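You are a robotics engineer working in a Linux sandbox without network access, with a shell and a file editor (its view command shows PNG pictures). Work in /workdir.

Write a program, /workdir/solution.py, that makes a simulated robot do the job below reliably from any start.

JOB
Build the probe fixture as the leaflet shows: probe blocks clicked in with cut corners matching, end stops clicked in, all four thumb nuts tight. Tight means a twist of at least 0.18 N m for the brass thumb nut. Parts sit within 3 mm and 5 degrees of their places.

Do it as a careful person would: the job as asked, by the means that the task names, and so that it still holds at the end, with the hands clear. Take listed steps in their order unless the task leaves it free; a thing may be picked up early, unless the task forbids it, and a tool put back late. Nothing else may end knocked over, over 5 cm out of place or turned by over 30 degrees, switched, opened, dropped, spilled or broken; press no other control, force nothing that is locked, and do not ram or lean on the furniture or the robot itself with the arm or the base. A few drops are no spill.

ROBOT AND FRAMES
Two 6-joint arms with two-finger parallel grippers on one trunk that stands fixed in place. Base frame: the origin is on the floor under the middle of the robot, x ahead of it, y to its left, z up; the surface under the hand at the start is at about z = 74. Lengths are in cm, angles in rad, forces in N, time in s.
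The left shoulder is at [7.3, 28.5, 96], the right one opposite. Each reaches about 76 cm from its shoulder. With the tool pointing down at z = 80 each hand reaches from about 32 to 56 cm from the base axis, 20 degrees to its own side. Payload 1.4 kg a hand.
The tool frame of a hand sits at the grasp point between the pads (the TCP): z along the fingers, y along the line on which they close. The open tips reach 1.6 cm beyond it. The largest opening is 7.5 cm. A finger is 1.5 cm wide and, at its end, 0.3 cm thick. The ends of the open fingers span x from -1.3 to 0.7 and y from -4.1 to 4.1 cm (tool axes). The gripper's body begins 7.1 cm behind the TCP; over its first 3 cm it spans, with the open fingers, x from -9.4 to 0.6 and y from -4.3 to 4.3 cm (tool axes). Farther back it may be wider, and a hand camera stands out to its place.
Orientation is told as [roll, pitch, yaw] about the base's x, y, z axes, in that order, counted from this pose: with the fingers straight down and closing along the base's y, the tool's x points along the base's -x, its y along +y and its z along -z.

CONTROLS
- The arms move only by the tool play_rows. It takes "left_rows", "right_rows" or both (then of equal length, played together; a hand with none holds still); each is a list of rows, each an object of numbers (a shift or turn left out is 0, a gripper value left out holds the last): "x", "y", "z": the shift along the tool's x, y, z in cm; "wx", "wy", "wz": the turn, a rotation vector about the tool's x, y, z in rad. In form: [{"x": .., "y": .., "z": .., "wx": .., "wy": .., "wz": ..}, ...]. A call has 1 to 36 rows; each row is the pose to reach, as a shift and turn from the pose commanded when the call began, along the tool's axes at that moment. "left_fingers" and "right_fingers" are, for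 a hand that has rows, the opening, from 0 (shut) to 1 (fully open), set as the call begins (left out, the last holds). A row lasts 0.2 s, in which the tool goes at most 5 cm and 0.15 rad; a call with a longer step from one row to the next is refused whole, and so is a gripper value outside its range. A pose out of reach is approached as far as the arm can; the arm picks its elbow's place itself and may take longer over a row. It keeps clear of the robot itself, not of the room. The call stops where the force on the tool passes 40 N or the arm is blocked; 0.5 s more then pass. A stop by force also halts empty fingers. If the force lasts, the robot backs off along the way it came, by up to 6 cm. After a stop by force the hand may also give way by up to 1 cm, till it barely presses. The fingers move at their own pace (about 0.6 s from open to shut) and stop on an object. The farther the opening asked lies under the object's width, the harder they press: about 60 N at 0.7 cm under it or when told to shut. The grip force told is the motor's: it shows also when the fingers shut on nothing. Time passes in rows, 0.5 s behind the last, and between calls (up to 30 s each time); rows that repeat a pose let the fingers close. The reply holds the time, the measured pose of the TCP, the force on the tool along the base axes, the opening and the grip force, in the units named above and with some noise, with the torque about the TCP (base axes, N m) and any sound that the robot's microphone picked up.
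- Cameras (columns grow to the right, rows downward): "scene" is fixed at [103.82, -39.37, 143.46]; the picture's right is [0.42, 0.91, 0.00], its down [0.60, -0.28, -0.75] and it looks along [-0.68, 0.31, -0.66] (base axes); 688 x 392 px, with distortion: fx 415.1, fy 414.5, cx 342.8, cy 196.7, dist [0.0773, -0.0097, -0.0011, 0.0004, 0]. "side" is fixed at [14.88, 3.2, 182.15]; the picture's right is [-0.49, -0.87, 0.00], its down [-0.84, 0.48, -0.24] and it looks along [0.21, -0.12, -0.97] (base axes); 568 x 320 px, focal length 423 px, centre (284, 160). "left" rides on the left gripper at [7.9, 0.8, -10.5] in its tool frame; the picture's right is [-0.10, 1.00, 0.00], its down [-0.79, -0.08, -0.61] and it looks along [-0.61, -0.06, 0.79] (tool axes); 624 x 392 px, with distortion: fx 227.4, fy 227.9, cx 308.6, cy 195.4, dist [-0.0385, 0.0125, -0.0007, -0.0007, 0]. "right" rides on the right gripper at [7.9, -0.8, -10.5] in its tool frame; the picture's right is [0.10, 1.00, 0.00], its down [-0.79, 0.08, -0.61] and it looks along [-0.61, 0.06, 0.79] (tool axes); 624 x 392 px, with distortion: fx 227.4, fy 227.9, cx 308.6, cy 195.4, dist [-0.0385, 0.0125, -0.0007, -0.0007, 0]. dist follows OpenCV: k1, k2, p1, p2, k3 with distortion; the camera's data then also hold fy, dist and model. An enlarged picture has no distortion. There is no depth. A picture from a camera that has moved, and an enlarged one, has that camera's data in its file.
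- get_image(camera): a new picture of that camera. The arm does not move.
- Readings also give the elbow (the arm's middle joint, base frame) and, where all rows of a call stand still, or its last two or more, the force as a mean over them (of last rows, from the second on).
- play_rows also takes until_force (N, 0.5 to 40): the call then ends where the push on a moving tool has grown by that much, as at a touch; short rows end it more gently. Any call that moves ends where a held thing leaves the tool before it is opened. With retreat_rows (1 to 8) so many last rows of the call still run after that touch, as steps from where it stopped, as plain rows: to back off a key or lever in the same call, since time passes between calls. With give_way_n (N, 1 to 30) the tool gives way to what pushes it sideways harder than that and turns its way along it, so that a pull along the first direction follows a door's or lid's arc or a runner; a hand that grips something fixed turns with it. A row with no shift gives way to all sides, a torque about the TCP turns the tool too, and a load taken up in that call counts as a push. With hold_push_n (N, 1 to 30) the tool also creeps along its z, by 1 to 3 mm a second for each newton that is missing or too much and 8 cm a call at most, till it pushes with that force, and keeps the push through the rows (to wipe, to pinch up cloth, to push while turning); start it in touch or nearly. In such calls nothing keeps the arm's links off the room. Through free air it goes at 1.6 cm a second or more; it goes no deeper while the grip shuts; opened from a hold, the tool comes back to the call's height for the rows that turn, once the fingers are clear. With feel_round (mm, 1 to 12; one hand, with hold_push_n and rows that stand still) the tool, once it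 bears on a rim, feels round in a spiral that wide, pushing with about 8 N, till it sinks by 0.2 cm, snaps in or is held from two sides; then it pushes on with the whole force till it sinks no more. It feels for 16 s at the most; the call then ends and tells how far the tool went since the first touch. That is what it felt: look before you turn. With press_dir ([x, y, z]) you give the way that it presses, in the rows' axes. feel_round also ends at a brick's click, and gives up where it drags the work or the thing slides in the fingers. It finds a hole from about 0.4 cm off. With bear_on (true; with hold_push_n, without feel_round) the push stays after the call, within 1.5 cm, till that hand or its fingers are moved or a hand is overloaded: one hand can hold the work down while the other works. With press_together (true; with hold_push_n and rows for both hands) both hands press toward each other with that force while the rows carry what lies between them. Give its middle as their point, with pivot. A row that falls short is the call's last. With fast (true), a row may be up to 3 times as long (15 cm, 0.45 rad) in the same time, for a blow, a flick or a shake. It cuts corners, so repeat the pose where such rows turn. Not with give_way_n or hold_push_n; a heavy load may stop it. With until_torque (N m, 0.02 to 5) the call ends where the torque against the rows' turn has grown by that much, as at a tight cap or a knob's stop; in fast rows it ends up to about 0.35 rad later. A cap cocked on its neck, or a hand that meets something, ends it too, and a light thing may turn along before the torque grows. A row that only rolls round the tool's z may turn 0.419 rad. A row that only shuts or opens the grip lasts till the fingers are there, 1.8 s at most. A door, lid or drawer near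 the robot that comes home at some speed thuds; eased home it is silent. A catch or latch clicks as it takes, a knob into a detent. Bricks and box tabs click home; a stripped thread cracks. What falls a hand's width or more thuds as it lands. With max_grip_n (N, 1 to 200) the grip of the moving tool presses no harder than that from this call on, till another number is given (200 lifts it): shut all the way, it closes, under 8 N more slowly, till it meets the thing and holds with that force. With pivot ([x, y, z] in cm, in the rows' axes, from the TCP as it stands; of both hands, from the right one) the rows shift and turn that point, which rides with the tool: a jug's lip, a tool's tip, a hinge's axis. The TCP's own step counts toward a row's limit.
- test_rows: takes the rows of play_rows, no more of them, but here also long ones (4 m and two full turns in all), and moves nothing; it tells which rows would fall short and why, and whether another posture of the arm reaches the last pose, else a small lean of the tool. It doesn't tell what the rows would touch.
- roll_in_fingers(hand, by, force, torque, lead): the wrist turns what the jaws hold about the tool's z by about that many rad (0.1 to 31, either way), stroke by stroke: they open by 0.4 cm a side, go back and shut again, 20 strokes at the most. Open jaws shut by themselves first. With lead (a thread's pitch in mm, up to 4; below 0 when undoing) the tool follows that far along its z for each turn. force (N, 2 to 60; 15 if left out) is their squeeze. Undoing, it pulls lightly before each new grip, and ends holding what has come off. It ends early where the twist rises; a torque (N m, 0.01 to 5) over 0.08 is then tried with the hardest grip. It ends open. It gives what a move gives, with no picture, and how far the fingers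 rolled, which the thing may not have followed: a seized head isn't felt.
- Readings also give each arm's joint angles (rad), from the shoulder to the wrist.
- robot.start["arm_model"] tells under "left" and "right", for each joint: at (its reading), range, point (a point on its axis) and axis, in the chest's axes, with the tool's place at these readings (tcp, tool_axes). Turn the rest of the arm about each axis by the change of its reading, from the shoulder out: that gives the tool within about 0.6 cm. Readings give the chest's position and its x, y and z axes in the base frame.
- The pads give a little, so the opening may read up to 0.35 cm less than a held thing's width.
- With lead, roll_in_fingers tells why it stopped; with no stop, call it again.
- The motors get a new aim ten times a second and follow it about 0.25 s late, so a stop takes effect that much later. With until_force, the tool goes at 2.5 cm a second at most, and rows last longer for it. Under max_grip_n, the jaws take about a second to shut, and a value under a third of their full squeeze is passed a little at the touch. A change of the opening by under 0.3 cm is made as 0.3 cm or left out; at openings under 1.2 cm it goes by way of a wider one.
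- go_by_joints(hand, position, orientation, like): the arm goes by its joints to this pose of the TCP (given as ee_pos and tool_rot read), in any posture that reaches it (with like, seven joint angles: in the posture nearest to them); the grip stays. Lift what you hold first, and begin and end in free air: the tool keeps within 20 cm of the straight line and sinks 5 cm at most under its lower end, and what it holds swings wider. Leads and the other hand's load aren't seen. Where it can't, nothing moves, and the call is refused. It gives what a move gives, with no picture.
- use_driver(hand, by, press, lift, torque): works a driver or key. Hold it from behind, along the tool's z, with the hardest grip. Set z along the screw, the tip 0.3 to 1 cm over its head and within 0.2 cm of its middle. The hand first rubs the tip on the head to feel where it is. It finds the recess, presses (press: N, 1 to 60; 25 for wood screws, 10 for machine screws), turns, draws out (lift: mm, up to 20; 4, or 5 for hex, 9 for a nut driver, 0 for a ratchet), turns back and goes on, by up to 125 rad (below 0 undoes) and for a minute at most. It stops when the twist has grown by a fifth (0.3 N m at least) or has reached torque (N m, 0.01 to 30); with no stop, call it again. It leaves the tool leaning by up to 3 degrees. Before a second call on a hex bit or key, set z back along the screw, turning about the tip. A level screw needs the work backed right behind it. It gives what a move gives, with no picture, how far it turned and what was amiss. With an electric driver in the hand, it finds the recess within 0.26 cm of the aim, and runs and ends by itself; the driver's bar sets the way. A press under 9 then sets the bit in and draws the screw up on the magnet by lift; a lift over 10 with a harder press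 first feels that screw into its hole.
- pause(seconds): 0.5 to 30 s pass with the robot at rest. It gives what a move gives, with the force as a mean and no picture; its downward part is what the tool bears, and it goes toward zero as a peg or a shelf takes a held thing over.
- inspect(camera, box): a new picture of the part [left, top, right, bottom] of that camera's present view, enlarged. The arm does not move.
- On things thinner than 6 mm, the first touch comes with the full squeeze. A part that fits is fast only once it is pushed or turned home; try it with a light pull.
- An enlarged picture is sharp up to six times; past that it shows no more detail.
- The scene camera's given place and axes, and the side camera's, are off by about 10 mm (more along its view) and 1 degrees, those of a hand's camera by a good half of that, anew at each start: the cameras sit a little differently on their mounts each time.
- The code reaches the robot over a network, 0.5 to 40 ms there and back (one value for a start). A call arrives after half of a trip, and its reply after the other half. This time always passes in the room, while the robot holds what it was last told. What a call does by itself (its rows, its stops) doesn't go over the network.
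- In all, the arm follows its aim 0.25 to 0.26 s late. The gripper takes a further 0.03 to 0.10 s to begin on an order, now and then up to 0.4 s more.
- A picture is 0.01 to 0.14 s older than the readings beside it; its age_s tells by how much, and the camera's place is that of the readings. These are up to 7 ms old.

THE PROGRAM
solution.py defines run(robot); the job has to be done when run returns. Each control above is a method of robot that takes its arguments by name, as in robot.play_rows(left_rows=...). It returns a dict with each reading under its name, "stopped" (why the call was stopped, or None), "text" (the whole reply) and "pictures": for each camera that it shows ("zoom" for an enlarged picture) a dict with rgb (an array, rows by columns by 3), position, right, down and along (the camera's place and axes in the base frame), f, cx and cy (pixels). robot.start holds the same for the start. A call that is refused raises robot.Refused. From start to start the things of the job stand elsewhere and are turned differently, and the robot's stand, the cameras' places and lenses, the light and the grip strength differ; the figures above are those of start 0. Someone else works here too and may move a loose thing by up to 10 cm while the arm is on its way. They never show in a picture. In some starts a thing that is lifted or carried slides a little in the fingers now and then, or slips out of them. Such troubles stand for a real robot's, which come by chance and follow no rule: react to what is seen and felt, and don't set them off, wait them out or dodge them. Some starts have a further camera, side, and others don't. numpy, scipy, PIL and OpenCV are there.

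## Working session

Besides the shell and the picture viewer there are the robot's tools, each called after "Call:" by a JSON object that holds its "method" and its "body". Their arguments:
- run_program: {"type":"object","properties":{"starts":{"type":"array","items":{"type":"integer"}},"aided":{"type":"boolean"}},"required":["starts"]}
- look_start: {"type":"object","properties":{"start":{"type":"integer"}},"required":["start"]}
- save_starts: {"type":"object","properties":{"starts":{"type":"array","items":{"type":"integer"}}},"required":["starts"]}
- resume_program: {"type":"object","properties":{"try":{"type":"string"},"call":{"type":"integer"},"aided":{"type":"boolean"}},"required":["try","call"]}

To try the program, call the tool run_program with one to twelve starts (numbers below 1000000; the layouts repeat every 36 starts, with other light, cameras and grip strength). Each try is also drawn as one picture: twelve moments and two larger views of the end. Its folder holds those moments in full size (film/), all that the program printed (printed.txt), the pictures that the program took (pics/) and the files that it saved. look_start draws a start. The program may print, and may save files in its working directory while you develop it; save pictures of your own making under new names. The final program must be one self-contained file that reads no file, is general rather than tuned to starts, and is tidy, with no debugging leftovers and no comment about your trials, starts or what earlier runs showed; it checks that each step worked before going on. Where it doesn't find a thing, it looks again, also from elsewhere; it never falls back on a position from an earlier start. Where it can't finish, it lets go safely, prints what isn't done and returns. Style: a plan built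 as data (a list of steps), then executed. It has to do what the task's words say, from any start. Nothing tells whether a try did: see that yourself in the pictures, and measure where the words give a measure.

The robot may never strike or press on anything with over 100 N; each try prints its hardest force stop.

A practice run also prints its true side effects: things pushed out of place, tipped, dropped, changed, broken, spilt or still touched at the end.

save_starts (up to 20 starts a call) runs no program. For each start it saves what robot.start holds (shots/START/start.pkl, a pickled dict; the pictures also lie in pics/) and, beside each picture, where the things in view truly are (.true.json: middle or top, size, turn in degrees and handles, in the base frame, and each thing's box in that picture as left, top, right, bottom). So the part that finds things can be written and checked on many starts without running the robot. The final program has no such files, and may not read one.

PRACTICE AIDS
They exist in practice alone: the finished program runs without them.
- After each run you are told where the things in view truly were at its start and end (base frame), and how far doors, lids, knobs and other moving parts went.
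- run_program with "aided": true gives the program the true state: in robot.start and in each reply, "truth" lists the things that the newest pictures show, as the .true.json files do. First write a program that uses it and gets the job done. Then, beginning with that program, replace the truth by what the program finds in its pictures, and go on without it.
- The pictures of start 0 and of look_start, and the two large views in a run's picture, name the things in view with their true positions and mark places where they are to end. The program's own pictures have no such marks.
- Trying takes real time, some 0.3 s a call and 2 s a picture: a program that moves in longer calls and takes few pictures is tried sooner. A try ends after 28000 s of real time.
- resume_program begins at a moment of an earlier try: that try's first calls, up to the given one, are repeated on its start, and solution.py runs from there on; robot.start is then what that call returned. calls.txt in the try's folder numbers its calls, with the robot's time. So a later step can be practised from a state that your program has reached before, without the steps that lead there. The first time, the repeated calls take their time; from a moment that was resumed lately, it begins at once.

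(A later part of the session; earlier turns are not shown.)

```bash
        shown = (np.abs(xy - middle) < TILE * 0.88).all(-1) & (xy[..., 1] < -0.13) & (unit(way)[..., 2] > 0.62) & (norm(way) < 44)
        hull, back = Hull.of(self.leaflet.solids[0]), inv(self.leaflet.T)
        for k in np.ndindex(cameras.shape[:-2]) if self.leaflet.solid else ():
            shown[k][shown[k]] = ~hull.hides(apply(back, cameras[k][:3, 3]), apply(back, TABLE[shown[k]]), 1.0)
        return shown

    def scan(self, likely):
        """Takes a wide and a near view of as many likely places of the table, not seen so far, as it can."""
        wanted, options = likely * 0.3 ** self.seen * ((TABLE[:, 0] < 14) | (np.abs(TABLE[:, 1]) > 18)), []
        for aim in TABLE[self.rng.choice(len(TABLE), 8, p=wanted ** 2 / (wanted ** 2).sum())]:
            for arm in (arm for arm in self.arms if aim[1] * arm.side < 12):
                tools, q = viewpoints(arm, self.things + [self.clutter], aim, 27, 36, self.rng, band=(-0.55, -0.4))
                if len(tools):
                    effort = 5 + np.abs(q[:50] - arm.q).max(-1) + 4 * (arm not in self.out)
                    worth = self.in_view(tools[:50] @ arm.model.eye, aim) @ wanted / effort
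                    options.append((worth.max(), arm, aim, tools[worth.argmax()]))
        if not options:
            return
        _, arm, aim, T = max(options, key=lambda option: option[0])
        self.go(arm, T, MAX_OPENING)
        self.wides.append(self.sight(arm))
        self.seen += self.in_view(arm.camera, aim)
        c = apply(inv(arm.camera), aim)
        self.views.append(arm.look(apply(arm.camera, 30 * box(*2 * TILE, 1, 1, c[:2] / c[2])), 0))
        pics_out(self.views[-1:], "scan")

    def find_flat(self, thing, height, pattern, middle, span, yaws):
        """Adds a thing that lies flat on the table, if the wide views show it."""
        thing.T = spot(self.wides, "dark", height, pattern, middle, span, yaws)
        thing.T, fit = refit(thing, self.wides, self.things + [thing], prior_of(thing.T, 1.0, 0.005, 0.0003, 0.1), 0.5)
        if fit.matched > 0.5 and fit.count > 150:
            self.things.append(thing)

    def likeliest(self, kinds):
        """The place where the near views best show these kinds' colours with nothing known to account for it."""
        grid = FINE_TABLE + 1.2 * UP
        for thing in (thing for thing in self.things if thing.name in GROUNDS):
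            corner = thing.solids[0].max(0)
            over = (np.abs(apply(inv(thing.T), FINE_TABLE)[..., :2]) < corner[:2]).all(-1)
            grid[over, 2] = np.maximum(grid[over, 2], thing.T[2, 3] + corner[2] + 1.2)
        total, count = np.zeros((2,) + grid.shape[:2], np.float32)
        for pic in self.views:
            uv, grow = pic.project(grid), 0.35 * pic.f / pic.T[2, 3]
            value = np.max([pic.channel(kind.colour.replace("wire", "distant wire")) * (1 - decoys(pic, kind, self.things, grow))
                            for kind in kinds], 0) * (1 - pic.explained)
            seen = pic.inside(uv, 4) & (sample(pic.hidden, uv) == 0) & (pic.depth(grid) > 4)
            total, count = total + sample(value, uv) * seen, count + seen
        heat = cv2.blur(total, (5, 5)) / (cv2.blur(count, (5, 5)) + 0.3)
        log("heat", kinds[0].name, round(float(heat.max()), 2), grid[np.unravel_index(heat.argmax(), heat.shape)])
        return grid[np.unravel_index(heat.argmax(), heat.shape)] if heat.max() > 0.3 else None

    def gather(self):
        """Adds the things that the views show and that aren't known yet."""
        if not self.named("tray"):
            self.find_flat(Thing("tray", TRAY, marks=TRAY_MARKS, fixed=True), TRAY_TOP, TRAY_PATTERN, (0, -28), (12, 12), SMALL_TURNS)
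        if self.missing([PLATES]):
            self.find_flat(Part(PLATES.name, PLATE, marks=PLATE_MARKS, kind=PLATES), PLATE_TOP, PLATE_PATTERN,
                           (-2, 32), (20, 20), np.arange(0, 180, 5) * DEG)
        for kinds in LOOKS:
            for _ in range(14):
                point = self.likeliest(kinds) if self.missing(kinds) else None
                if point is None:
                    break
                pics = [pic for pic in self.views if pic.inside(pic.project(point), 2 * pic.f / pic.T[2, 3])
                        and not sample(pic.hidden, pic.project(point[None]))[0]]
                pics = [pic.closeup(point, 8) for pic in sorted(pics, key=lambda pic: norm(pic.T[:3, 3] - point))[:2]]
                part = (identify(kinds, pics, point, self.things) if pics else None) or self.close_look(kinds, point)
                if part and all(norm(part.middle - other.middle) > 1.2 for kind in kinds for other in self.parts(kind)):
                    self.things.append(part)
                for pic in self.views:
                    pic.paint([point + box(1.6, 1.6, -0.6, 0.6)] + (part.placed() if part else []), 0.35 * pic.f / pic.T[2, 3], pic.explained)

    def search(self, kinds, scans):
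        """Looks over the table, first around the hints, till no part of these kinds is missing."""
        x, y = TABLE[:, 0], TABLE[:, 1]
        likely = 0.05 + ((y > -54) & (y < 16)) * any(kind is not PLATES for kind in kinds) \
            + 0.7 * ((y > 20) & (y < 44) & (np.abs(x) < 14)) * (PLATES in kinds) + sum(6 * bump(TABLE, hint, 6) for hint in self.hints)
        for _ in range(scans):
            if not self.missing(kinds):
                self.hints = []
                return
            self.scan(likely)
            if self.leaflet.solid:
                self.gather()

    def survey(self):
        """Calibrates both arms, then finds the leaflet's stand, the tray and all the parts."""
        left, right = self.arms
        self.calibrate(left)
        right.model.told_mount = left.model.mount @ inv(left.root) @ right.root
        right.model.learn()
        self.calibrate(right)
        kinds = BLOCKS + [SPRINGS, NUTS, STOPS, PLATES]
        self.search(kinds, 8)
        foot = spot(self.wides, "line", 0.1, LEAFLET_PATTERN, (17, 0), (4.5, 12), np.arange(-15, 16) * DEG)
        log("leaflet", six(foot))
        self.leaflet.solids, self.leaflet.T, self.leaflet.solid = [LEAFLET], foot @ pose(rot_y(LEAFLET_LEAN)), True
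        self.gather()
        self.search(kinds, 14)

    def lose(self, part, found=None):
        """Gives up what is known of a part, so that it is sought again."""
        self.things = self.others(part) + [found] * (found is not None)
        self.hints.append(part.middle)
        self.forget_views()
        raise Trouble(f"the {part.name} is not where it was")

    def loose(self, kind):
        """The parts of a kind that are still to be fitted, sought if some are missing."""
        self.search([kind], 16)
        parts = [part for part in self.parts(kind) if not part.fixed]
        if not parts:
            raise Trouble(f"no {kind.name} was found")
        return parts
E
cat > src/j_skills.py <<'E'


# ---------------------------------------------------------------- taking, carrying and fitting parts

PECKS = 0.13 * np.array([(0, 0), (0, 0), (1, 0), (-1, 0), (0, 1), (0, -1), (1.3, 1.3), (-1.3, -1.3), (1.3, -1.3), (-1.3, 1.3)])
THREAD_PITCH, THREAD_LENGTH = 0.125, 0.8
TIGHT_TWIST = 0.28      # N m, with a margin over what the job asks for


def squeezed(kind, hand):
    """A part's pose in the tool's frame once the pads have lined it up."""
    middle, across = apply(hand, kind.middle), hand[1, :3]
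    face = unit(across * [1, 1, 0]) if kind.round and abs(across[2]) < 0.7 else np.round(across / np.abs(across).max() * 0.5001)
    R = turn_between(hand[:3, :3] @ face, [0, 1, 0]) @ hand[:3, :3]
    return pose(R, middle * [1, 0, 1] - R @ kind.middle)


def check_hold(cell, arm, slide):
    """Makes sure that the arm still has its part, and sees how it sits in the fingers."""
    part = arm.held
    part.T = arm.tool @ arm.hand
    R = np.kron(np.eye(2), arm.hand[:3, :3])
    prior = R.T @ np.diag(1 / np.square([slide, 0.04, slide, 0.01, 0.3 * slide, 0.01])) @ R
    if arm.width < 0.5:
        arm.held = None
        cell.lose(part)
    if not cell.see(arm, part, prior, 2.5 * slide):
        raise Trouble(f"the {part.name} doesn't sit in the fingers as it should")
    arm.hand = inv(arm.tool) @ part.T


def pick(cell, part, move):
    arm, kind = move.arm, part.kind
    log("pick", part.name, arm.name, f"cost {move.cost:.1f} open {move.opening:.1f} lean {math.degrees(math.acos(-(move.start @ move.hold)[2, 2])):.0f}", "rest", None if move.rest is None else six(move.rest))
    cell.go(arm, shift(z=HOVER) @ move.start @ move.hold, move.opening)
    cell.sight(arm)
    part.T, part.sure = move.start, False
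    if not cell.see(arm, part, prior_of(part.T, 0.5, 0.2, 0.01, 0.04), 1.2):
        if kind is PLATES:
            cell.lose(part)
        raise Trouble(f"the {part.name} doesn't lie as it did")
    if norm(part.middle - apply(move.start, kind.middle)) > 0.9:
        raise Trouble(f"the {part.name} has been moved")
    T = part.T @ move.hold
    cell.mishaps.append((arm, T))
    arm.follow(arm.line(shift(z=2.0) @ T), 0.6)
    arm.settle(shift(z=2.0) @ T, 0.15, PAD, 2)
    arm.follow(arm.line(T), 0.4)
    log("down", arm.miss(T, PAD))
    if arm.miss(T, PAD)[0][2] > 0.7:
        raise Trouble(f"the fingers didn't get down round the {part.name}")
    arm.settle(T, 0.15, PAD, 2)
    hand = inv(arm.tool) @ part.T
    arm.grip(0, max_grip_n=kind.grip)
    log("gripped", arm.width, move.width, arm.miss(T, PAD))
    if not -0.45 < arm.width - move.width < 0.25:
        arm.grip(move.opening)
        raise Trouble(f"the fingers didn't close on the {part.name} properly")
    hand[:3, 3] = (hand[:3, 3] + (inv(arm.tool) @ part.T)[:3, 3]) / 2
    arm.held, arm.hand = part, squeezed(kind, hand)
    cell.forget_views()
    cell.hints = [part.middle]
    arm.rise(HOVER, 0.4)
    log("lifted", (inverse(arm.aim, arm.side) - arm.q) / DEG, arm.force)
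    check_hold(cell, arm, 0.3)
    cell.mishaps.pop()


def let_go(arm, room):
    """Opens the fingers by so much and lifts the hand clear."""
    arm.held.T, arm.held = arm.tool @ arm.hand, None
    arm.grip(arm.width + room)
    arm.rise(HOVER + 0.5, 0.5)


def put_down(cell, arm, rest):
    """Rests the part on the table."""
    part, kind = arm.held, arm.held.kind
    cell.go(arm, shift(z=HOVER) @ rest @ inv(arm.hand))
    cell.sight(arm)
    if arm.width < 0.5:
        check_hold(cell, arm, 0.3)
    arm.follow(arm.line(shift(z=-0.25) @ rest @ inv(arm.hand)), 0.35)
    arm.push(0.5)
    let_go(arm, WIDE)
    settled = levelled(rest, resting_side(rest)[0])
    part.T, part.sure = rested(kind, settled[:3, :3], part.middle * [1, 1, 0]), False


def set_aside(cell, arm):
    """Rests the part wherever and however that is easiest."""
    kind = arm.held.kind
    sides = [np.eye(3)] + [R(k * math.pi / 2) for R in (rot_x, rot_y) for k in (1, -1) if kind is not PLATES]
    turns = np.array(ALL_ROUND) @ np.array(sides + [(arm.tool @ arm.hand)[:3, :3]])[:, None]
    rests = rested(kind, turns[:, None], cell.free_spots(arm.held)[:, None])
    tools = rests @ inv(arm.hand)
    costs = reach_costs(arm, tools) + 20 * ramp(clearance([], tools, 2.0), 0.2, -1.0) + 2 * (np.arange(len(turns)) > 0)[:, None, None]
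    if not np.isfinite(costs).any():
        raise Trouble(f"there is no place to put the {kind.name} down")
    put_down(cell, arm, rests[np.unravel_index(costs.argmin(), costs.shape)])


def fetch(cell, kind, goal, sweep):
    """Brings a loose part of a kind into a hand, held so that it can go to the goal.  Returns the arm."""
    def shun(arm, tools):
        return sum(3 * bump(tools[..., :3, 3], T[:3, 3], 1.5) * ramp(np.einsum("...ij,ij", tools[..., :3, :3], T[:3, :3]), 2.6, 3)
                   for who, T in cell.mishaps if who is arm) + np.zeros(tools.shape[:-2])

    parts = sorted(cell.loose(kind), key=lambda part: (part.failures, not part.sure, norm(part.middle - goal[:3, 3])))
    for part in parts:
        part.failures += 1
        for _ in range(5):
            cell.examine(part)
            move = plan_move(cell.arms, part, kind.copies(goal)[:24], sweep, cell.things,
                             [] if kind is PLATES else cell.free_spots(part), shun)
            if not np.isfinite(move.cost):
                log("no grasp", part.name, part.middle)
                break
            pick(cell, part, move)
            if move.rest is None:
                return move.arm
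            put_down(cell, move.arm, move.rest)
    raise Trouble(f"no way was found to take a {kind.name} to its place")


def choose_goal(cell, arm, goal):
    """The best of the poses that leave the held part as it is at the goal, and the room to open the fingers there."""
    kind = arm.held.kind
    goals = kind.copies(goal)
    tools = goals @ inv(arm.hand)
    gaps = np.array([clearance(cell.others(arm.held), tools, round(arm.width + more, 1), cap=0.4) for more in (0.1, NARROW, WIDE)])
    costs = reach_costs(arm, tools, 0.015) + 10 * ramp(gaps[1], 0.4, -0.6) + 0.2 * np.nan_to_num(np.abs(arm.joints(tools) - arm.q).max(-1))
    best = costs.argmin()
    log("goal", round(costs[best], 1), gaps[:, best], f"lean {math.degrees(math.acos(-tools[best, 2, 2])):.0f} slack {arm.slack(arm.joints(tools[best])):.2f}")
    if not np.isfinite(costs[best]) or gaps[0, best] < -0.25:
        raise Trouble(f"the {kind.name} can't be fitted the way it is held")
    return goals[best], WIDE if gaps[2, best] > 0.3 else NARROW if gaps[1, best] > 0.05 else 0.45


def offset(arm, goal):
    """The held part's shift from the goal."""
    return (arm.tool @ arm.hand)[:3, 3] - goal[:3, 3]


def touch_down(cell, arm, goal, mouth, nudge, force):
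    """Lines the held part up just over the mouth of its place, so high above the goal, and lowers it onto that."""
    for height in (mouth + 1.2, mouth + 0.35):
        if offset(arm, goal)[2] > height - 0.5 or height < mouth + 0.5:
            arm.follow(arm.line(shift(*nudge, height) @ goal @ inv(arm.hand)), 0.5)
    cell.sight(arm)
    check_hold(cell, arm, 0.12)
    arm.settle(shift(*nudge, mouth + 0.3) @ goal @ inv(arm.hand), 0.06, arm.hand[:3, 3], 6)
    log("above", six(inv(goal) @ arm.tool @ arm.hand) * [10, 10, 10, 57, 57, 57], offset(arm, goal) * 10)
    arm.follow(arm.line(shift(*nudge, mouth - 0.45) @ goal @ inv(arm.hand)), 0.25)
    arm.push(force)
    log("touched", six(inv(goal) @ arm.tool @ arm.hand) * [10, 10, 10, 57, 57, 57], offset(arm, goal) * 10)


def carry(cell, arm, goal, mouth):
    """Takes the held part to high over the goal and looks at both."""
    cell.go(arm, shift(z=max(HOVER, mouth + 1.5)) @ goal @ inv(arm.hand))
    cell.sight(arm)
    check_hold(cell, arm, 0.3)


def enter(cell, arm, goal, mouth, depth, force):
    """Feeds the held part into the mouth of its place.  Returns whether it went in by that depth."""
    for nudge in PECKS:
        touch_down(cell, arm, goal, mouth, nudge, force)
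        if offset(arm, goal)[2] < mouth - depth:
            return True
        arm.push(0)
        arm.rise(0.6, 0.3)
    return False


def holds_fast(arm):
    """Whether what the fingers hold resists a light pull."""
    start = arm.tool
    arm.rise(0.9, 0.3)
    risen = arm.tool[2, 3] - start[2, 3]
    log("pull", round(risen, 2))
    if risen < 0.4:
        arm.push(0)
    return risen < 0.4


def confirm(cell, arm, part, goal, across, upward):
    """Looks whether a part that has been let go sits at the goal, and if so takes it as fitted."""
    part.T, part.sure = goal, False
    cell.sight(arm)
    found = cell.see(arm, part, prior_of(goal, 0.3, 0.25, 0.03, 0.05), 0.6)
    away = part.T[:3, 3] - goal[:3, 3]
    if not found or norm(away[:2]) > across or abs(away[2]) > upward or tilt_of(inv(goal) @ part.T) > 5 * DEG:
        raise Trouble(f"the {part.name} doesn't sit in its place")
    part.fixed, cell.hints = True, []


def click_in(cell, kind, goal):
    """Sets a block or an end stop into its socket and presses it home."""
    arm = fetch(cell, kind, goal, 0)
    part, mouth = arm.held, 0.6
    goal, room = choose_goal(cell, arm, goal)
    carry(cell, arm, goal, mouth)
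    heard = arm.heard
    if not enter(cell, arm, goal, mouth, 0.2, 3.5):
        if kind in BLOCKS:
            arm.hand = arm.hand @ pose(rot_z(math.pi))
        raise Trouble(f"the {kind.name} doesn't go into its socket")
    for force in (7, 12, 17, 22, 27, 31, 35):
        if arm.heard > heard or arm.push(force):
            break
        log("press", force, offset(arm, goal) * 10, arm.force, arm.heard - heard)
    arm.push(1.5)
    arm.push(0)
    if arm.heard == heard and not holds_fast(arm):
        raise Trouble(f"the {kind.name} didn't click in")
    let_go(arm, room)
    confirm(cell, arm, part, goal, 0.3, 0.35)
    part.T, part.marks = goal, [(BLOCK[1], kind.colour, {})] * (kind in BLOCKS)


def slip_over(cell, kind, goal):
    """Lowers a spring over its post, or the plate over all four."""
    arm = fetch(cell, kind, goal, 0)
    part, mouth = arm.held, POST_TOP - goal[2, 3]
    goal, room = choose_goal(cell, arm, goal)
    carry(cell, arm, goal, mouth)
    if not enter(cell, arm, goal, mouth, 0.35, 1.5 + kind.weight):
        raise Trouble(f"the {kind.name} doesn't go over the posts")
    for _ in range(3):
        arm.follow(arm.line(goal @ inv(arm.hand)), 0.4)
        arm.push(1.5 + kind.weight)
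        log("lowered", offset(arm, goal) * 10)
        if offset(arm, goal)[2] < 0.35:
            break
    let_go(arm, room)
    confirm(cell, arm, part, goal, 0.35, 0.5 if kind is SPRINGS else 0.3)
    if kind is SPRINGS:
        part.T = goal


def widest_arc(cell, arm, nut, holds, place):
    """The hold that lets the arm turn a nut the farthest in one stroke, and the nut's poses along that stroke."""
    poses = pose(rot_z(-np.arange(48) * 7.5 * DEG), place)
    tools = poses @ holds[:, None]
    good = (arm.slack(arm.joints(tools)) > 0.08) & (arm.slack(arm.joints(shift(z=HOVER) @ tools)) > 0.02)
    if good.any():
        good[good] = clearance(cell.others(nut), tools[good], 3.8, cap=0.5) > 0.3
    runs = np.cumprod([np.roll(good, -k, 1) for k in range(36)], 0).sum(0)
    worth = runs * (1 - 0.8 * np.arccos(np.clip(-tools[..., 2, 2], -1, 1)) ** 2)
    k, first = np.unravel_index(worth.argmax(), worth.shape)
    return holds[k], poses[(first + np.arange(runs[k, first])) % len(poses)]


def start_nut(cell, goal):
    """Sets a nut on its post and turns it till the thread has caught.  Returns the nut."""
    arm = fetch(cell, NUTS, goal, 5)
    nut, mouth = arm.held, THREAD_LENGTH + 0.1
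    _, poses = widest_arc(cell, arm, nut, inv(arm.hand)[None], goal[:3, 3])
    log("arc", len(poses))
    if len(poses) < 6:
        raise Trouble("the nut can't be turned the way it is held")
    poses = poses[max(len(poses) - 20, 0) // 2:][:20]
    carry(cell, arm, poses[0], mouth)
    for nudge in PECKS:
        touch_down(cell, arm, poses[0], mouth, nudge, 2.5)
        height = offset(arm, goal)[2]
        arm.follow(arm.joints(shift(z=height) @ poses @ inv(arm.hand)), push=2.5)
        log("first stroke", offset(arm, goal) * 10)
        arm.push(0)
        if holds_fast(arm):
            let_go(arm, NARROW + 0.5)
            nut.T = shift(z=THREAD_LENGTH - 0.05) @ goal
            return nut
        arm.follow(arm.joints(shift(z=mouth + 0.8) @ poses[::-1] @ inv(arm.hand)))
    raise Trouble("the nut doesn't catch on its thread")


def run_down(cell, nut, goal):
    """Turns a nut that sits on its thread, stroke by stroke, till the twist shows that it is tight."""
    holds = Holds.of(NUTS)
    holds = holds.tools[np.abs(holds.pitches) < 50 * DEG, 0]
    options = [(arm, *widest_arc(cell, arm, nut, holds, goal[:3, 3])) for arm in cell.arms]
    arm, hold, poses = max(options, key=lambda option: len(option[2]) * (1.4 if option[0] in cell.out else 1))
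    if len(poses) < 6:
        raise Trouble("the nut can't be reached for turning")
    log("run down", arm.name, len(poses), f"lean {math.degrees(math.acos(-hold[2, 2])):.0f}")
    opening, advance = 3.8, THREAD_PITCH * (len(poses) - 1) / len(PITCHES)
    cell.go(arm, shift(z=HOVER) @ poses[0] @ hold, opening)
    cell.sight(arm)
    if not cell.see(arm, nut, prior_of(nut.T, 0.1, 0.3, 0.03, 0.01), 0.6) or norm((nut.T - goal)[:2, 3]) > 0.3:
        raise Trouble("the nut is not on its post")
    height = np.clip(nut.T[2, 3] - goal[2, 3], 0, THREAD_LENGTH)
    arm.follow(arm.line(shift(z=height) @ poses[0] @ hold), 0.5)
    for stroke in range(int((height + 0.35) / advance) + 2):
        way = arm.joints(shift(z=height) @ poses @ hold)
        if stroke:
            arm.follow(way[::-1])
        arm.settle(shift(z=height) @ poses[0] @ hold, 0.15, PAD, 1)
        arm.grip(0, max_grip_n=NUTS.grip)
        if arm.width < 2.0:
            raise Trouble("the nut is not on its post")
        arm.push(0)
        stopped = arm.follow(way, until_torque=TIGHT_TWIST)
        log("stroke", stroke, round(height, 2), stopped, arm.miss(shift(z=height) @ poses[-1] @ hold, PAD), (inverse(arm.aim, arm.side) - arm.q) / DEG, arm.reply[arm.name + "_wrist_torque"])
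        height = max(height - advance, 0)
        arm.grip(opening)
        if stopped:
            arm.rise(HOVER)
            confirm(cell, arm, nut, goal, 0.3, 0.2)
            return
    raise Trouble("the nut doesn't get tight")


def screw_on(cell, kind, goal):
    """Starts a nut on its post, unless one is there already, and tightens it."""
    started = [nut for nut in cell.parts(kind) if norm((nut.T - goal)[:2, 3]) < 0.3 and nut.T[2, 2] > 0.98 and nut.T[2, 3] < POST_TOP]
    nut = started[0] if started else start_nut(cell, goal)
    run_down(cell, nut, goal)
    nut.T = goal
E
cat > src/k_plan.py <<'E'


# ---------------------------------------------------------------- the plan

@dataclass
class Step:
    task: str
    skill: callable
    kind: Kind
    carrier: str        # the thing that takes the part
    place: tuple        # the part's place on it


SIDES = {(True, True): "far left", (True, False): "far right", (False, True): "near left", (False, False): "near right"}


def corner(at):
    return SIDES[at[0] > 0, at[1] > 0]


PLAN = ([Step(f"click in the {kind.name}", click_in, kind, "base", (*at, BOARD_TOP + 0.1)) for kind, at in zip(BLOCKS, SOCKETS)]
        + [Step(f"put a spring on the {corner(at)} post", slip_over, SPRINGS, "base", (*at, BOARD_TOP)) for at in POSTS]
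        + [Step("lay the floating plate on the springs", slip_over, PLATES, "base", (0, 0, BOARD_TOP + 2.6))]
        + [Step(f"tighten a thumb nut on the {corner(at)} post", screw_on, NUTS, "base", (*at, BOARD_TOP + 2.6 + PLATE_TOP))
           for at in POSTS]
        + [Step(f"click in end stop {k + 1}", click_in, STOPS, PLATES.name, (*at, PLATE_TOP + 0.1)) for k, at in enumerate(POCKETS)])
ATTEMPTS = 8


def clear_hands(cell):
    """Lifts the working hand away and puts down what it holds."""
    for arm in list(cell.out):
        arm.push(0)
        if not arm.held and arm.reply[arm.name + "_gripper_force"] > 3:
            arm.grip(arm.width + NARROW)
        arm.rise(max(POST_TOP + 2 - arm.tool[2, 3], 1.5), 0.5)
        if arm.held:
            set_aside(cell, arm)


def carry_out(cell, step):
    """Tries a step till it has worked.  Returns what stood in its way if it never did."""
    trouble = None
    for _ in range(ATTEMPTS):
        try:
            if trouble:
                clear_hands(cell)
            step.skill(cell, step.kind, cell.named(step.carrier).T @ shift(*step.place))
            return None
        except (Trouble, cell.arms[0].robot.Refused) as error:
            log("TROUBLE", step.task, "-", error)
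            trouble = error
    return trouble


def withdraw(cell):
    """Leaves both hands empty and clear of the work."""
    for action in (lambda: clear_hands(cell), lambda: [cell.park(arm) for arm in list(cell.out)]):
        try:
            action()
        except (Trouble, cell.arms[0].robot.Refused) as error:
            print("While withdrawing:", error)


def run(robot):
    cell, left = Cell(robot), list(PLAN)
    try:
        cell.survey()
        checkpoint(cell, 0)
        while left:
            trouble = carry_out(cell, left[0])
            if trouble:
                raise trouble
            log("DONE", left[0].task)
            left.pop(0)
            checkpoint(cell, len(PLAN) - len(left))
    except (Trouble, robot.Refused) as error:
        print(f"Gave up: {error}. Not done: " + "; ".join(step.task for step in left) + ".")
    else:
        print("The probe fixture is built.")
    withdraw(cell)
E
python3 - <<'E'
exec(open('/workdir/tmp/ed.py').read())
sub('src/i_grasps.py',("def reach_costs(arm, tools):","def reach_costs(arm, tools, least=0.045):"),("np.where(slack > 0.045,","np.where(slack > least,"),
('''def hold_costs(arm, kind, poses, things):
    """For each hold, at the best of these poses of the part: its cost, that pose's index, the opening."""''',
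'''def hold_costs(arm, kind, poses, things, sweep=0):
    """For each hold, at the best of these poses of the part: its cost, that pose's index, the opening.

    With a sweep, the arm has to reach so many further poses in a row as well.
    """'''),
("    reach[np.abs(nominal[..., 2, 1]) > 0.6] = np.inf\n","    reach = np.max([np.roll(reach, k, 0) for k in range(sweep + 1)], 0)\n    reach[np.abs(nominal[..., 2, 1]) > 0.6] = np.inf\n"),
("def plan_move(arms, part, goals, things, spots, shun):","def plan_move(arms, part, goals, sweep, things, spots, shun):"),
("hold_costs(arm, kind, goals, others)[0]","hold_costs(arm, kind, goals, others, sweep)[0]"))
E
cat > exp/dev2.py <<'E'

def _kinds(): return BLOCKS + [SPRINGS, NUTS, STOPS, PLATES]
_NP = [0]
def pics_out(pics, tag, solids=()):
    if not _ROBOT[0]: return
    for pic in pics:
        im = pic.rgb.copy()
        for so in solids:
            so = so[pic.depth(so) > 1]
            if len(so) > 2: cv2.polylines(im, [cv2.convexHull((np.clip(pic.project(so), -3000, 3000) * 16).astype(np.int32))], True, (255, 0, 255), 1, cv2.LINE_AA, 4)
        t = f'{_ROBOT[0].n} {tag}'
        cv2.putText(im, t, (4, 16), 0, .45, (0, 0, 0), 3); cv2.putText(im, t, (4, 16), 0, .45, (255, 255, 0), 1)
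        _NP[0] += 1; cv2.imwrite(f'v{_ROBOT[0].n:04d}_{_NP[0]:04d}.jpg', im[..., ::-1])
def checkpoint(cell, k):
    for p in cell.wides + cell.views: p.channels = {}
    snap(cell, str(k))
    log('CPU', round(time.process_time()), 'wall', round(time.time() - _T0))
    if k >= STOP_AT: raise SystemExit0()
class SystemExit0(Exception): pass
_T0 = time.time()
STOP_AT = 99
E
cat > exp/full.py <<'E'

_run0 = run
def run(robot):
    robot = dev(robot)
    try: _run0(robot)
    except SystemExit0: pass
    except Exception: print(traceback.format_exc()[-1200:]); log(traceback.format_exc())
E
cat >> lib.py <<'E'
def _kinds(): return BLOCKS + [SPRINGS, NUTS, STOPS, PLATES]
def pics_out(*a,**k):pass
E
sed -i "s/glob.glob(d+'\/v\*.png')/glob.glob(d+'\/v*.??g')/" show.py
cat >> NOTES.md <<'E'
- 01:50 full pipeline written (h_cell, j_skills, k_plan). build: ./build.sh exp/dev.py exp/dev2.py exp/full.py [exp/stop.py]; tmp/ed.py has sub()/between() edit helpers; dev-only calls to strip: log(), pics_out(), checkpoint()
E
echo 'STOP_AT = 0' > exp/stop.py; ./build.sh exp/dev.py exp/dev2.py exp/full.py exp/stop.py; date
```

```text
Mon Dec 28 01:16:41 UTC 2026
```

```bash
cd /workdir && ls -la . src exp tmp | head -150 && wc -l src/*.py && cat build.sh
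```

```text
.:
total 180
drwxr-xr-x 11 agent agent   4096 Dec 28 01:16 .
drwxr-xr-x 22 root  root    4096 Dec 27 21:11 ..
drwxr-xr-x  2 agent agent   4096 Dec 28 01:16 __pycache__
-rwxr-xr-x  1 agent agent    131 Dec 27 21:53 build.sh
drwxr-xr-x  2 agent agent   4096 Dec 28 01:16 exp
-rw-r--r--  1 agent agent   3007 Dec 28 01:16 lib.py
-rw-r--r--  1 agent agent    629 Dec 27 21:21 mont.py
drwxr-xr-x  2 agent agent   4096 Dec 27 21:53 old
drwxr-xr-x  2 agent agent   4096 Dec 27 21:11 pics
drwxr-xr-x 40 agent agent   4096 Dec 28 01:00 runs
drwxr-xr-x 50 agent agent   4096 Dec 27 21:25 shots
-rwxr-xr-x  1 agent agent   1018 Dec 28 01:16 show.py
-rw-r--r--  1 agent agent 114731 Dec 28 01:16 solution.py
drwxr-xr-x  2 agent agent   4096 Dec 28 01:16 src
drwxr-xr-x  3 agent agent   4096 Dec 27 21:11 start0
drwxr-xr-x  2 agent agent   4096 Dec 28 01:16 tmp

exp:
total 92
drwxr-xr-x  2 agent agent 4096 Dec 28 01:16 .
drwxr-xr-x 11 agent agent 4096 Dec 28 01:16 ..
-rw-r--r--  1 agent agent 3154 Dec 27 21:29 calib.py
-rw-r--r--  1 agent agent 2347 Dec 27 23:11 common.py
-rw-r--r--  1 agent agent 2138 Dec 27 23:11 dev.py
-rw-r--r--  1 agent agent  940 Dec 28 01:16 dev2.py
-rw-r--r--  1 agent agent  192 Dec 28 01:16 full.py
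-rw-r--r--  1 agent agent 2212 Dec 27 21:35 geo.py
-rw-r--r--  1 agent agent 1423 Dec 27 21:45 grip.py
-rw-r--r--  1 agent agent 1781 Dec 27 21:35 hand.py
-rw-r--r--  1 agent agent 3477 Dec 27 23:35 lab.py
-rw-r--r--  1 agent agent 1159 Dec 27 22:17 meas.py
-rw-r--r--  1 agent agent 1319 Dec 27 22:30 meas2.py
-rw-r--r--  1 agent agent 1330 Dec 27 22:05 prec.py
-rw-r--r--  1 agent agent   12 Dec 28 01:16 stop.py
-rw-r--r--  1 agent agent  124 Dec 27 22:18 tail.py
-rw-r--r--  1 agent agent 1744 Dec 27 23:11 x1.py
-rw-r--r--  1 agent agent 4486 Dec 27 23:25 x2.py
-rw-r--r--  1 agent agent 2934 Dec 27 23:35 x3.py
-rw-r--r--  1 agent agent 1624 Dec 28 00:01 x4.py
-rw-r--r--  1 agent agent 1144 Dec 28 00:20 x5.py
-rw-r--r--  1 agent agent  993 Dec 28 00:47 x6.py

src:
total 140
drwxr-xr-x  2 agent agent  4096 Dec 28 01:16 .
drwxr-xr-x 11 agent agent  4096 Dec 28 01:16 ..
-rw-r--r--  1 agent agent  5589 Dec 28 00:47 a_geometry.py
-rw-r--r--  1 agent agent  3541 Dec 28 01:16 b_shapes.py
-rw-r--r--  1 agent agent 13308 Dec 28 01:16 c_vision.py
-rw-r--r--  1 agent agent 17160 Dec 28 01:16 d_arm.py
-rw-r--r--  1 agent agent  5356 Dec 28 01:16 e_room.py
-rw-r--r--  1 agent agent  8450 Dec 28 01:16 f_board.py
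-rw-r--r--  1 agent agent 15419 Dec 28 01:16 g_parts.py
-rw-r--r--  1 agent agent 17284 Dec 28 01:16 h_cell.py
-rw-r--r--  1 agent agent  7697 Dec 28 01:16 i_grasps.py
-rw-r--r--  1 agent agent 14773 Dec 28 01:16 j_skills.py
-rw-r--r--  1 agent agent  2872 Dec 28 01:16 k_plan.py

tmp:
total 30060
drwxr-xr-x  2 agent agent    4096 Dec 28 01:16 .
drwxr-xr-x 11 agent agent    4096 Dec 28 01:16 ..
-rw-r--r--  1 agent agent 1331589 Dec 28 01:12 a.png
-rw-r--r--  1 agent agent    2001 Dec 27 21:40 arm.py
-rw-r--r--  1 agent agent    2068 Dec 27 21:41 arm2.py
-rw-r--r--  1 agent agent    3057 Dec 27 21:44 arm3.py
-rw-r--r--  1 agent agent    1860 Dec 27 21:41 ba.py
-rw-r--r--  1 agent agent    2788 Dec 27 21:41 basefit.py
-rw-r--r--  1 agent agent    1850 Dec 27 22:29 boards.pkl
-rw-r--r--  1 agent agent     664 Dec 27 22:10 c.py
-rw-r--r--  1 agent agent    1600 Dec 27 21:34 dots.py
-rw-r--r--  1 agent agent     319 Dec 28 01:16 ed.py
-rw-r--r--  1 agent agent    2782 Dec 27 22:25 fing.py
-rw-r--r--  1 agent agent    2800 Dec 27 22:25 fing2.py
-rw-r--r--  1 agent agent  879973 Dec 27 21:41 fit_007_start0.pkl
-rw-r--r--  1 agent agent  808987 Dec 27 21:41 fit_007_start15.pkl
-rw-r--r--  1 agent agent  853639 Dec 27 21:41 fit_007_start21.pkl
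-rw-r--r--  1 agent agent  677817 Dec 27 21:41 fit_007_start3.pkl
-rw-r--r--  1 agent agent     496 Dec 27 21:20 m.py
-rw-r--r--  1 agent agent 3643369 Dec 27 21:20 m_right_0.png
-rw-r--r--  1 agent agent 3769293 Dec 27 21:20 m_right_12.png
-rw-r--r--  1 agent agent 3678709 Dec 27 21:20 m_right_24.png
-rw-r--r--  1 agent agent 4055008 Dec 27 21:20 m_scene_0.png
-rw-r--r--  1 agent agent 3716772 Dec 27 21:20 m_scene_12.png
-rw-r--r--  1 agent agent 3707045 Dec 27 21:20 m_scene_24.png
-rw-r--r--  1 agent agent    1550 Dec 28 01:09 o1.txt
-rw-r--r--  1 agent agent    2317 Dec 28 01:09 o2.txt
-rw-r--r--  1 agent agent    2463 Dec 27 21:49 sfm.py
-rw-r--r--  1 agent agent 3512514 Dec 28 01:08 springcrops.pkl
-rw-r--r--  1 agent agent    1197 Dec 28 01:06 sv.py
-rw-r--r--  1 agent agent     964 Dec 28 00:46 t.py
-rw-r--r--  1 agent agent     645 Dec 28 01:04 t1.py
-rw-r--r--  1 agent agent     232 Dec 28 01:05 t2.py
-rw-r--r--  1 agent agent     975 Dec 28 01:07 t3.py
-rw-r--r--  1 agent agent    1014 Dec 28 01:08 t4.py
-rw-r--r--  1 agent agent    1079 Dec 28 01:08 t5.py
-rw-r--r--  1 agent agent    1081 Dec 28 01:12 t6.py
-rw-r--r--  1 agent agent    1329 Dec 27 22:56 tparts.py
-rw-r--r--  1 agent agent     681 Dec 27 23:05 tplan.py
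-rw-r--r--  1 agent agent    2395 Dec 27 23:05 tplan2.py
-rw-r--r--  1 agent agent    1223 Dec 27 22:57 ttray.py
   175 src/a_geometry.py
    66 src/b_shapes.py
   281 src/c_vision.py
   337 src/d_arm.py
   102 src/e_room.py
   146 src/f_board.py
   292 src/g_parts.py
   307 src/h_cell.py
   141 src/i_grasps.py
   321 src/j_skills.py
    81 src/k_plan.py
  2249 total
#!/bin/bash
# build.sh [experiment files...]
cd /workdir; cat src/[a-z]_*.py "$@" > solution.py; python3 -m py_compile solution.py
```

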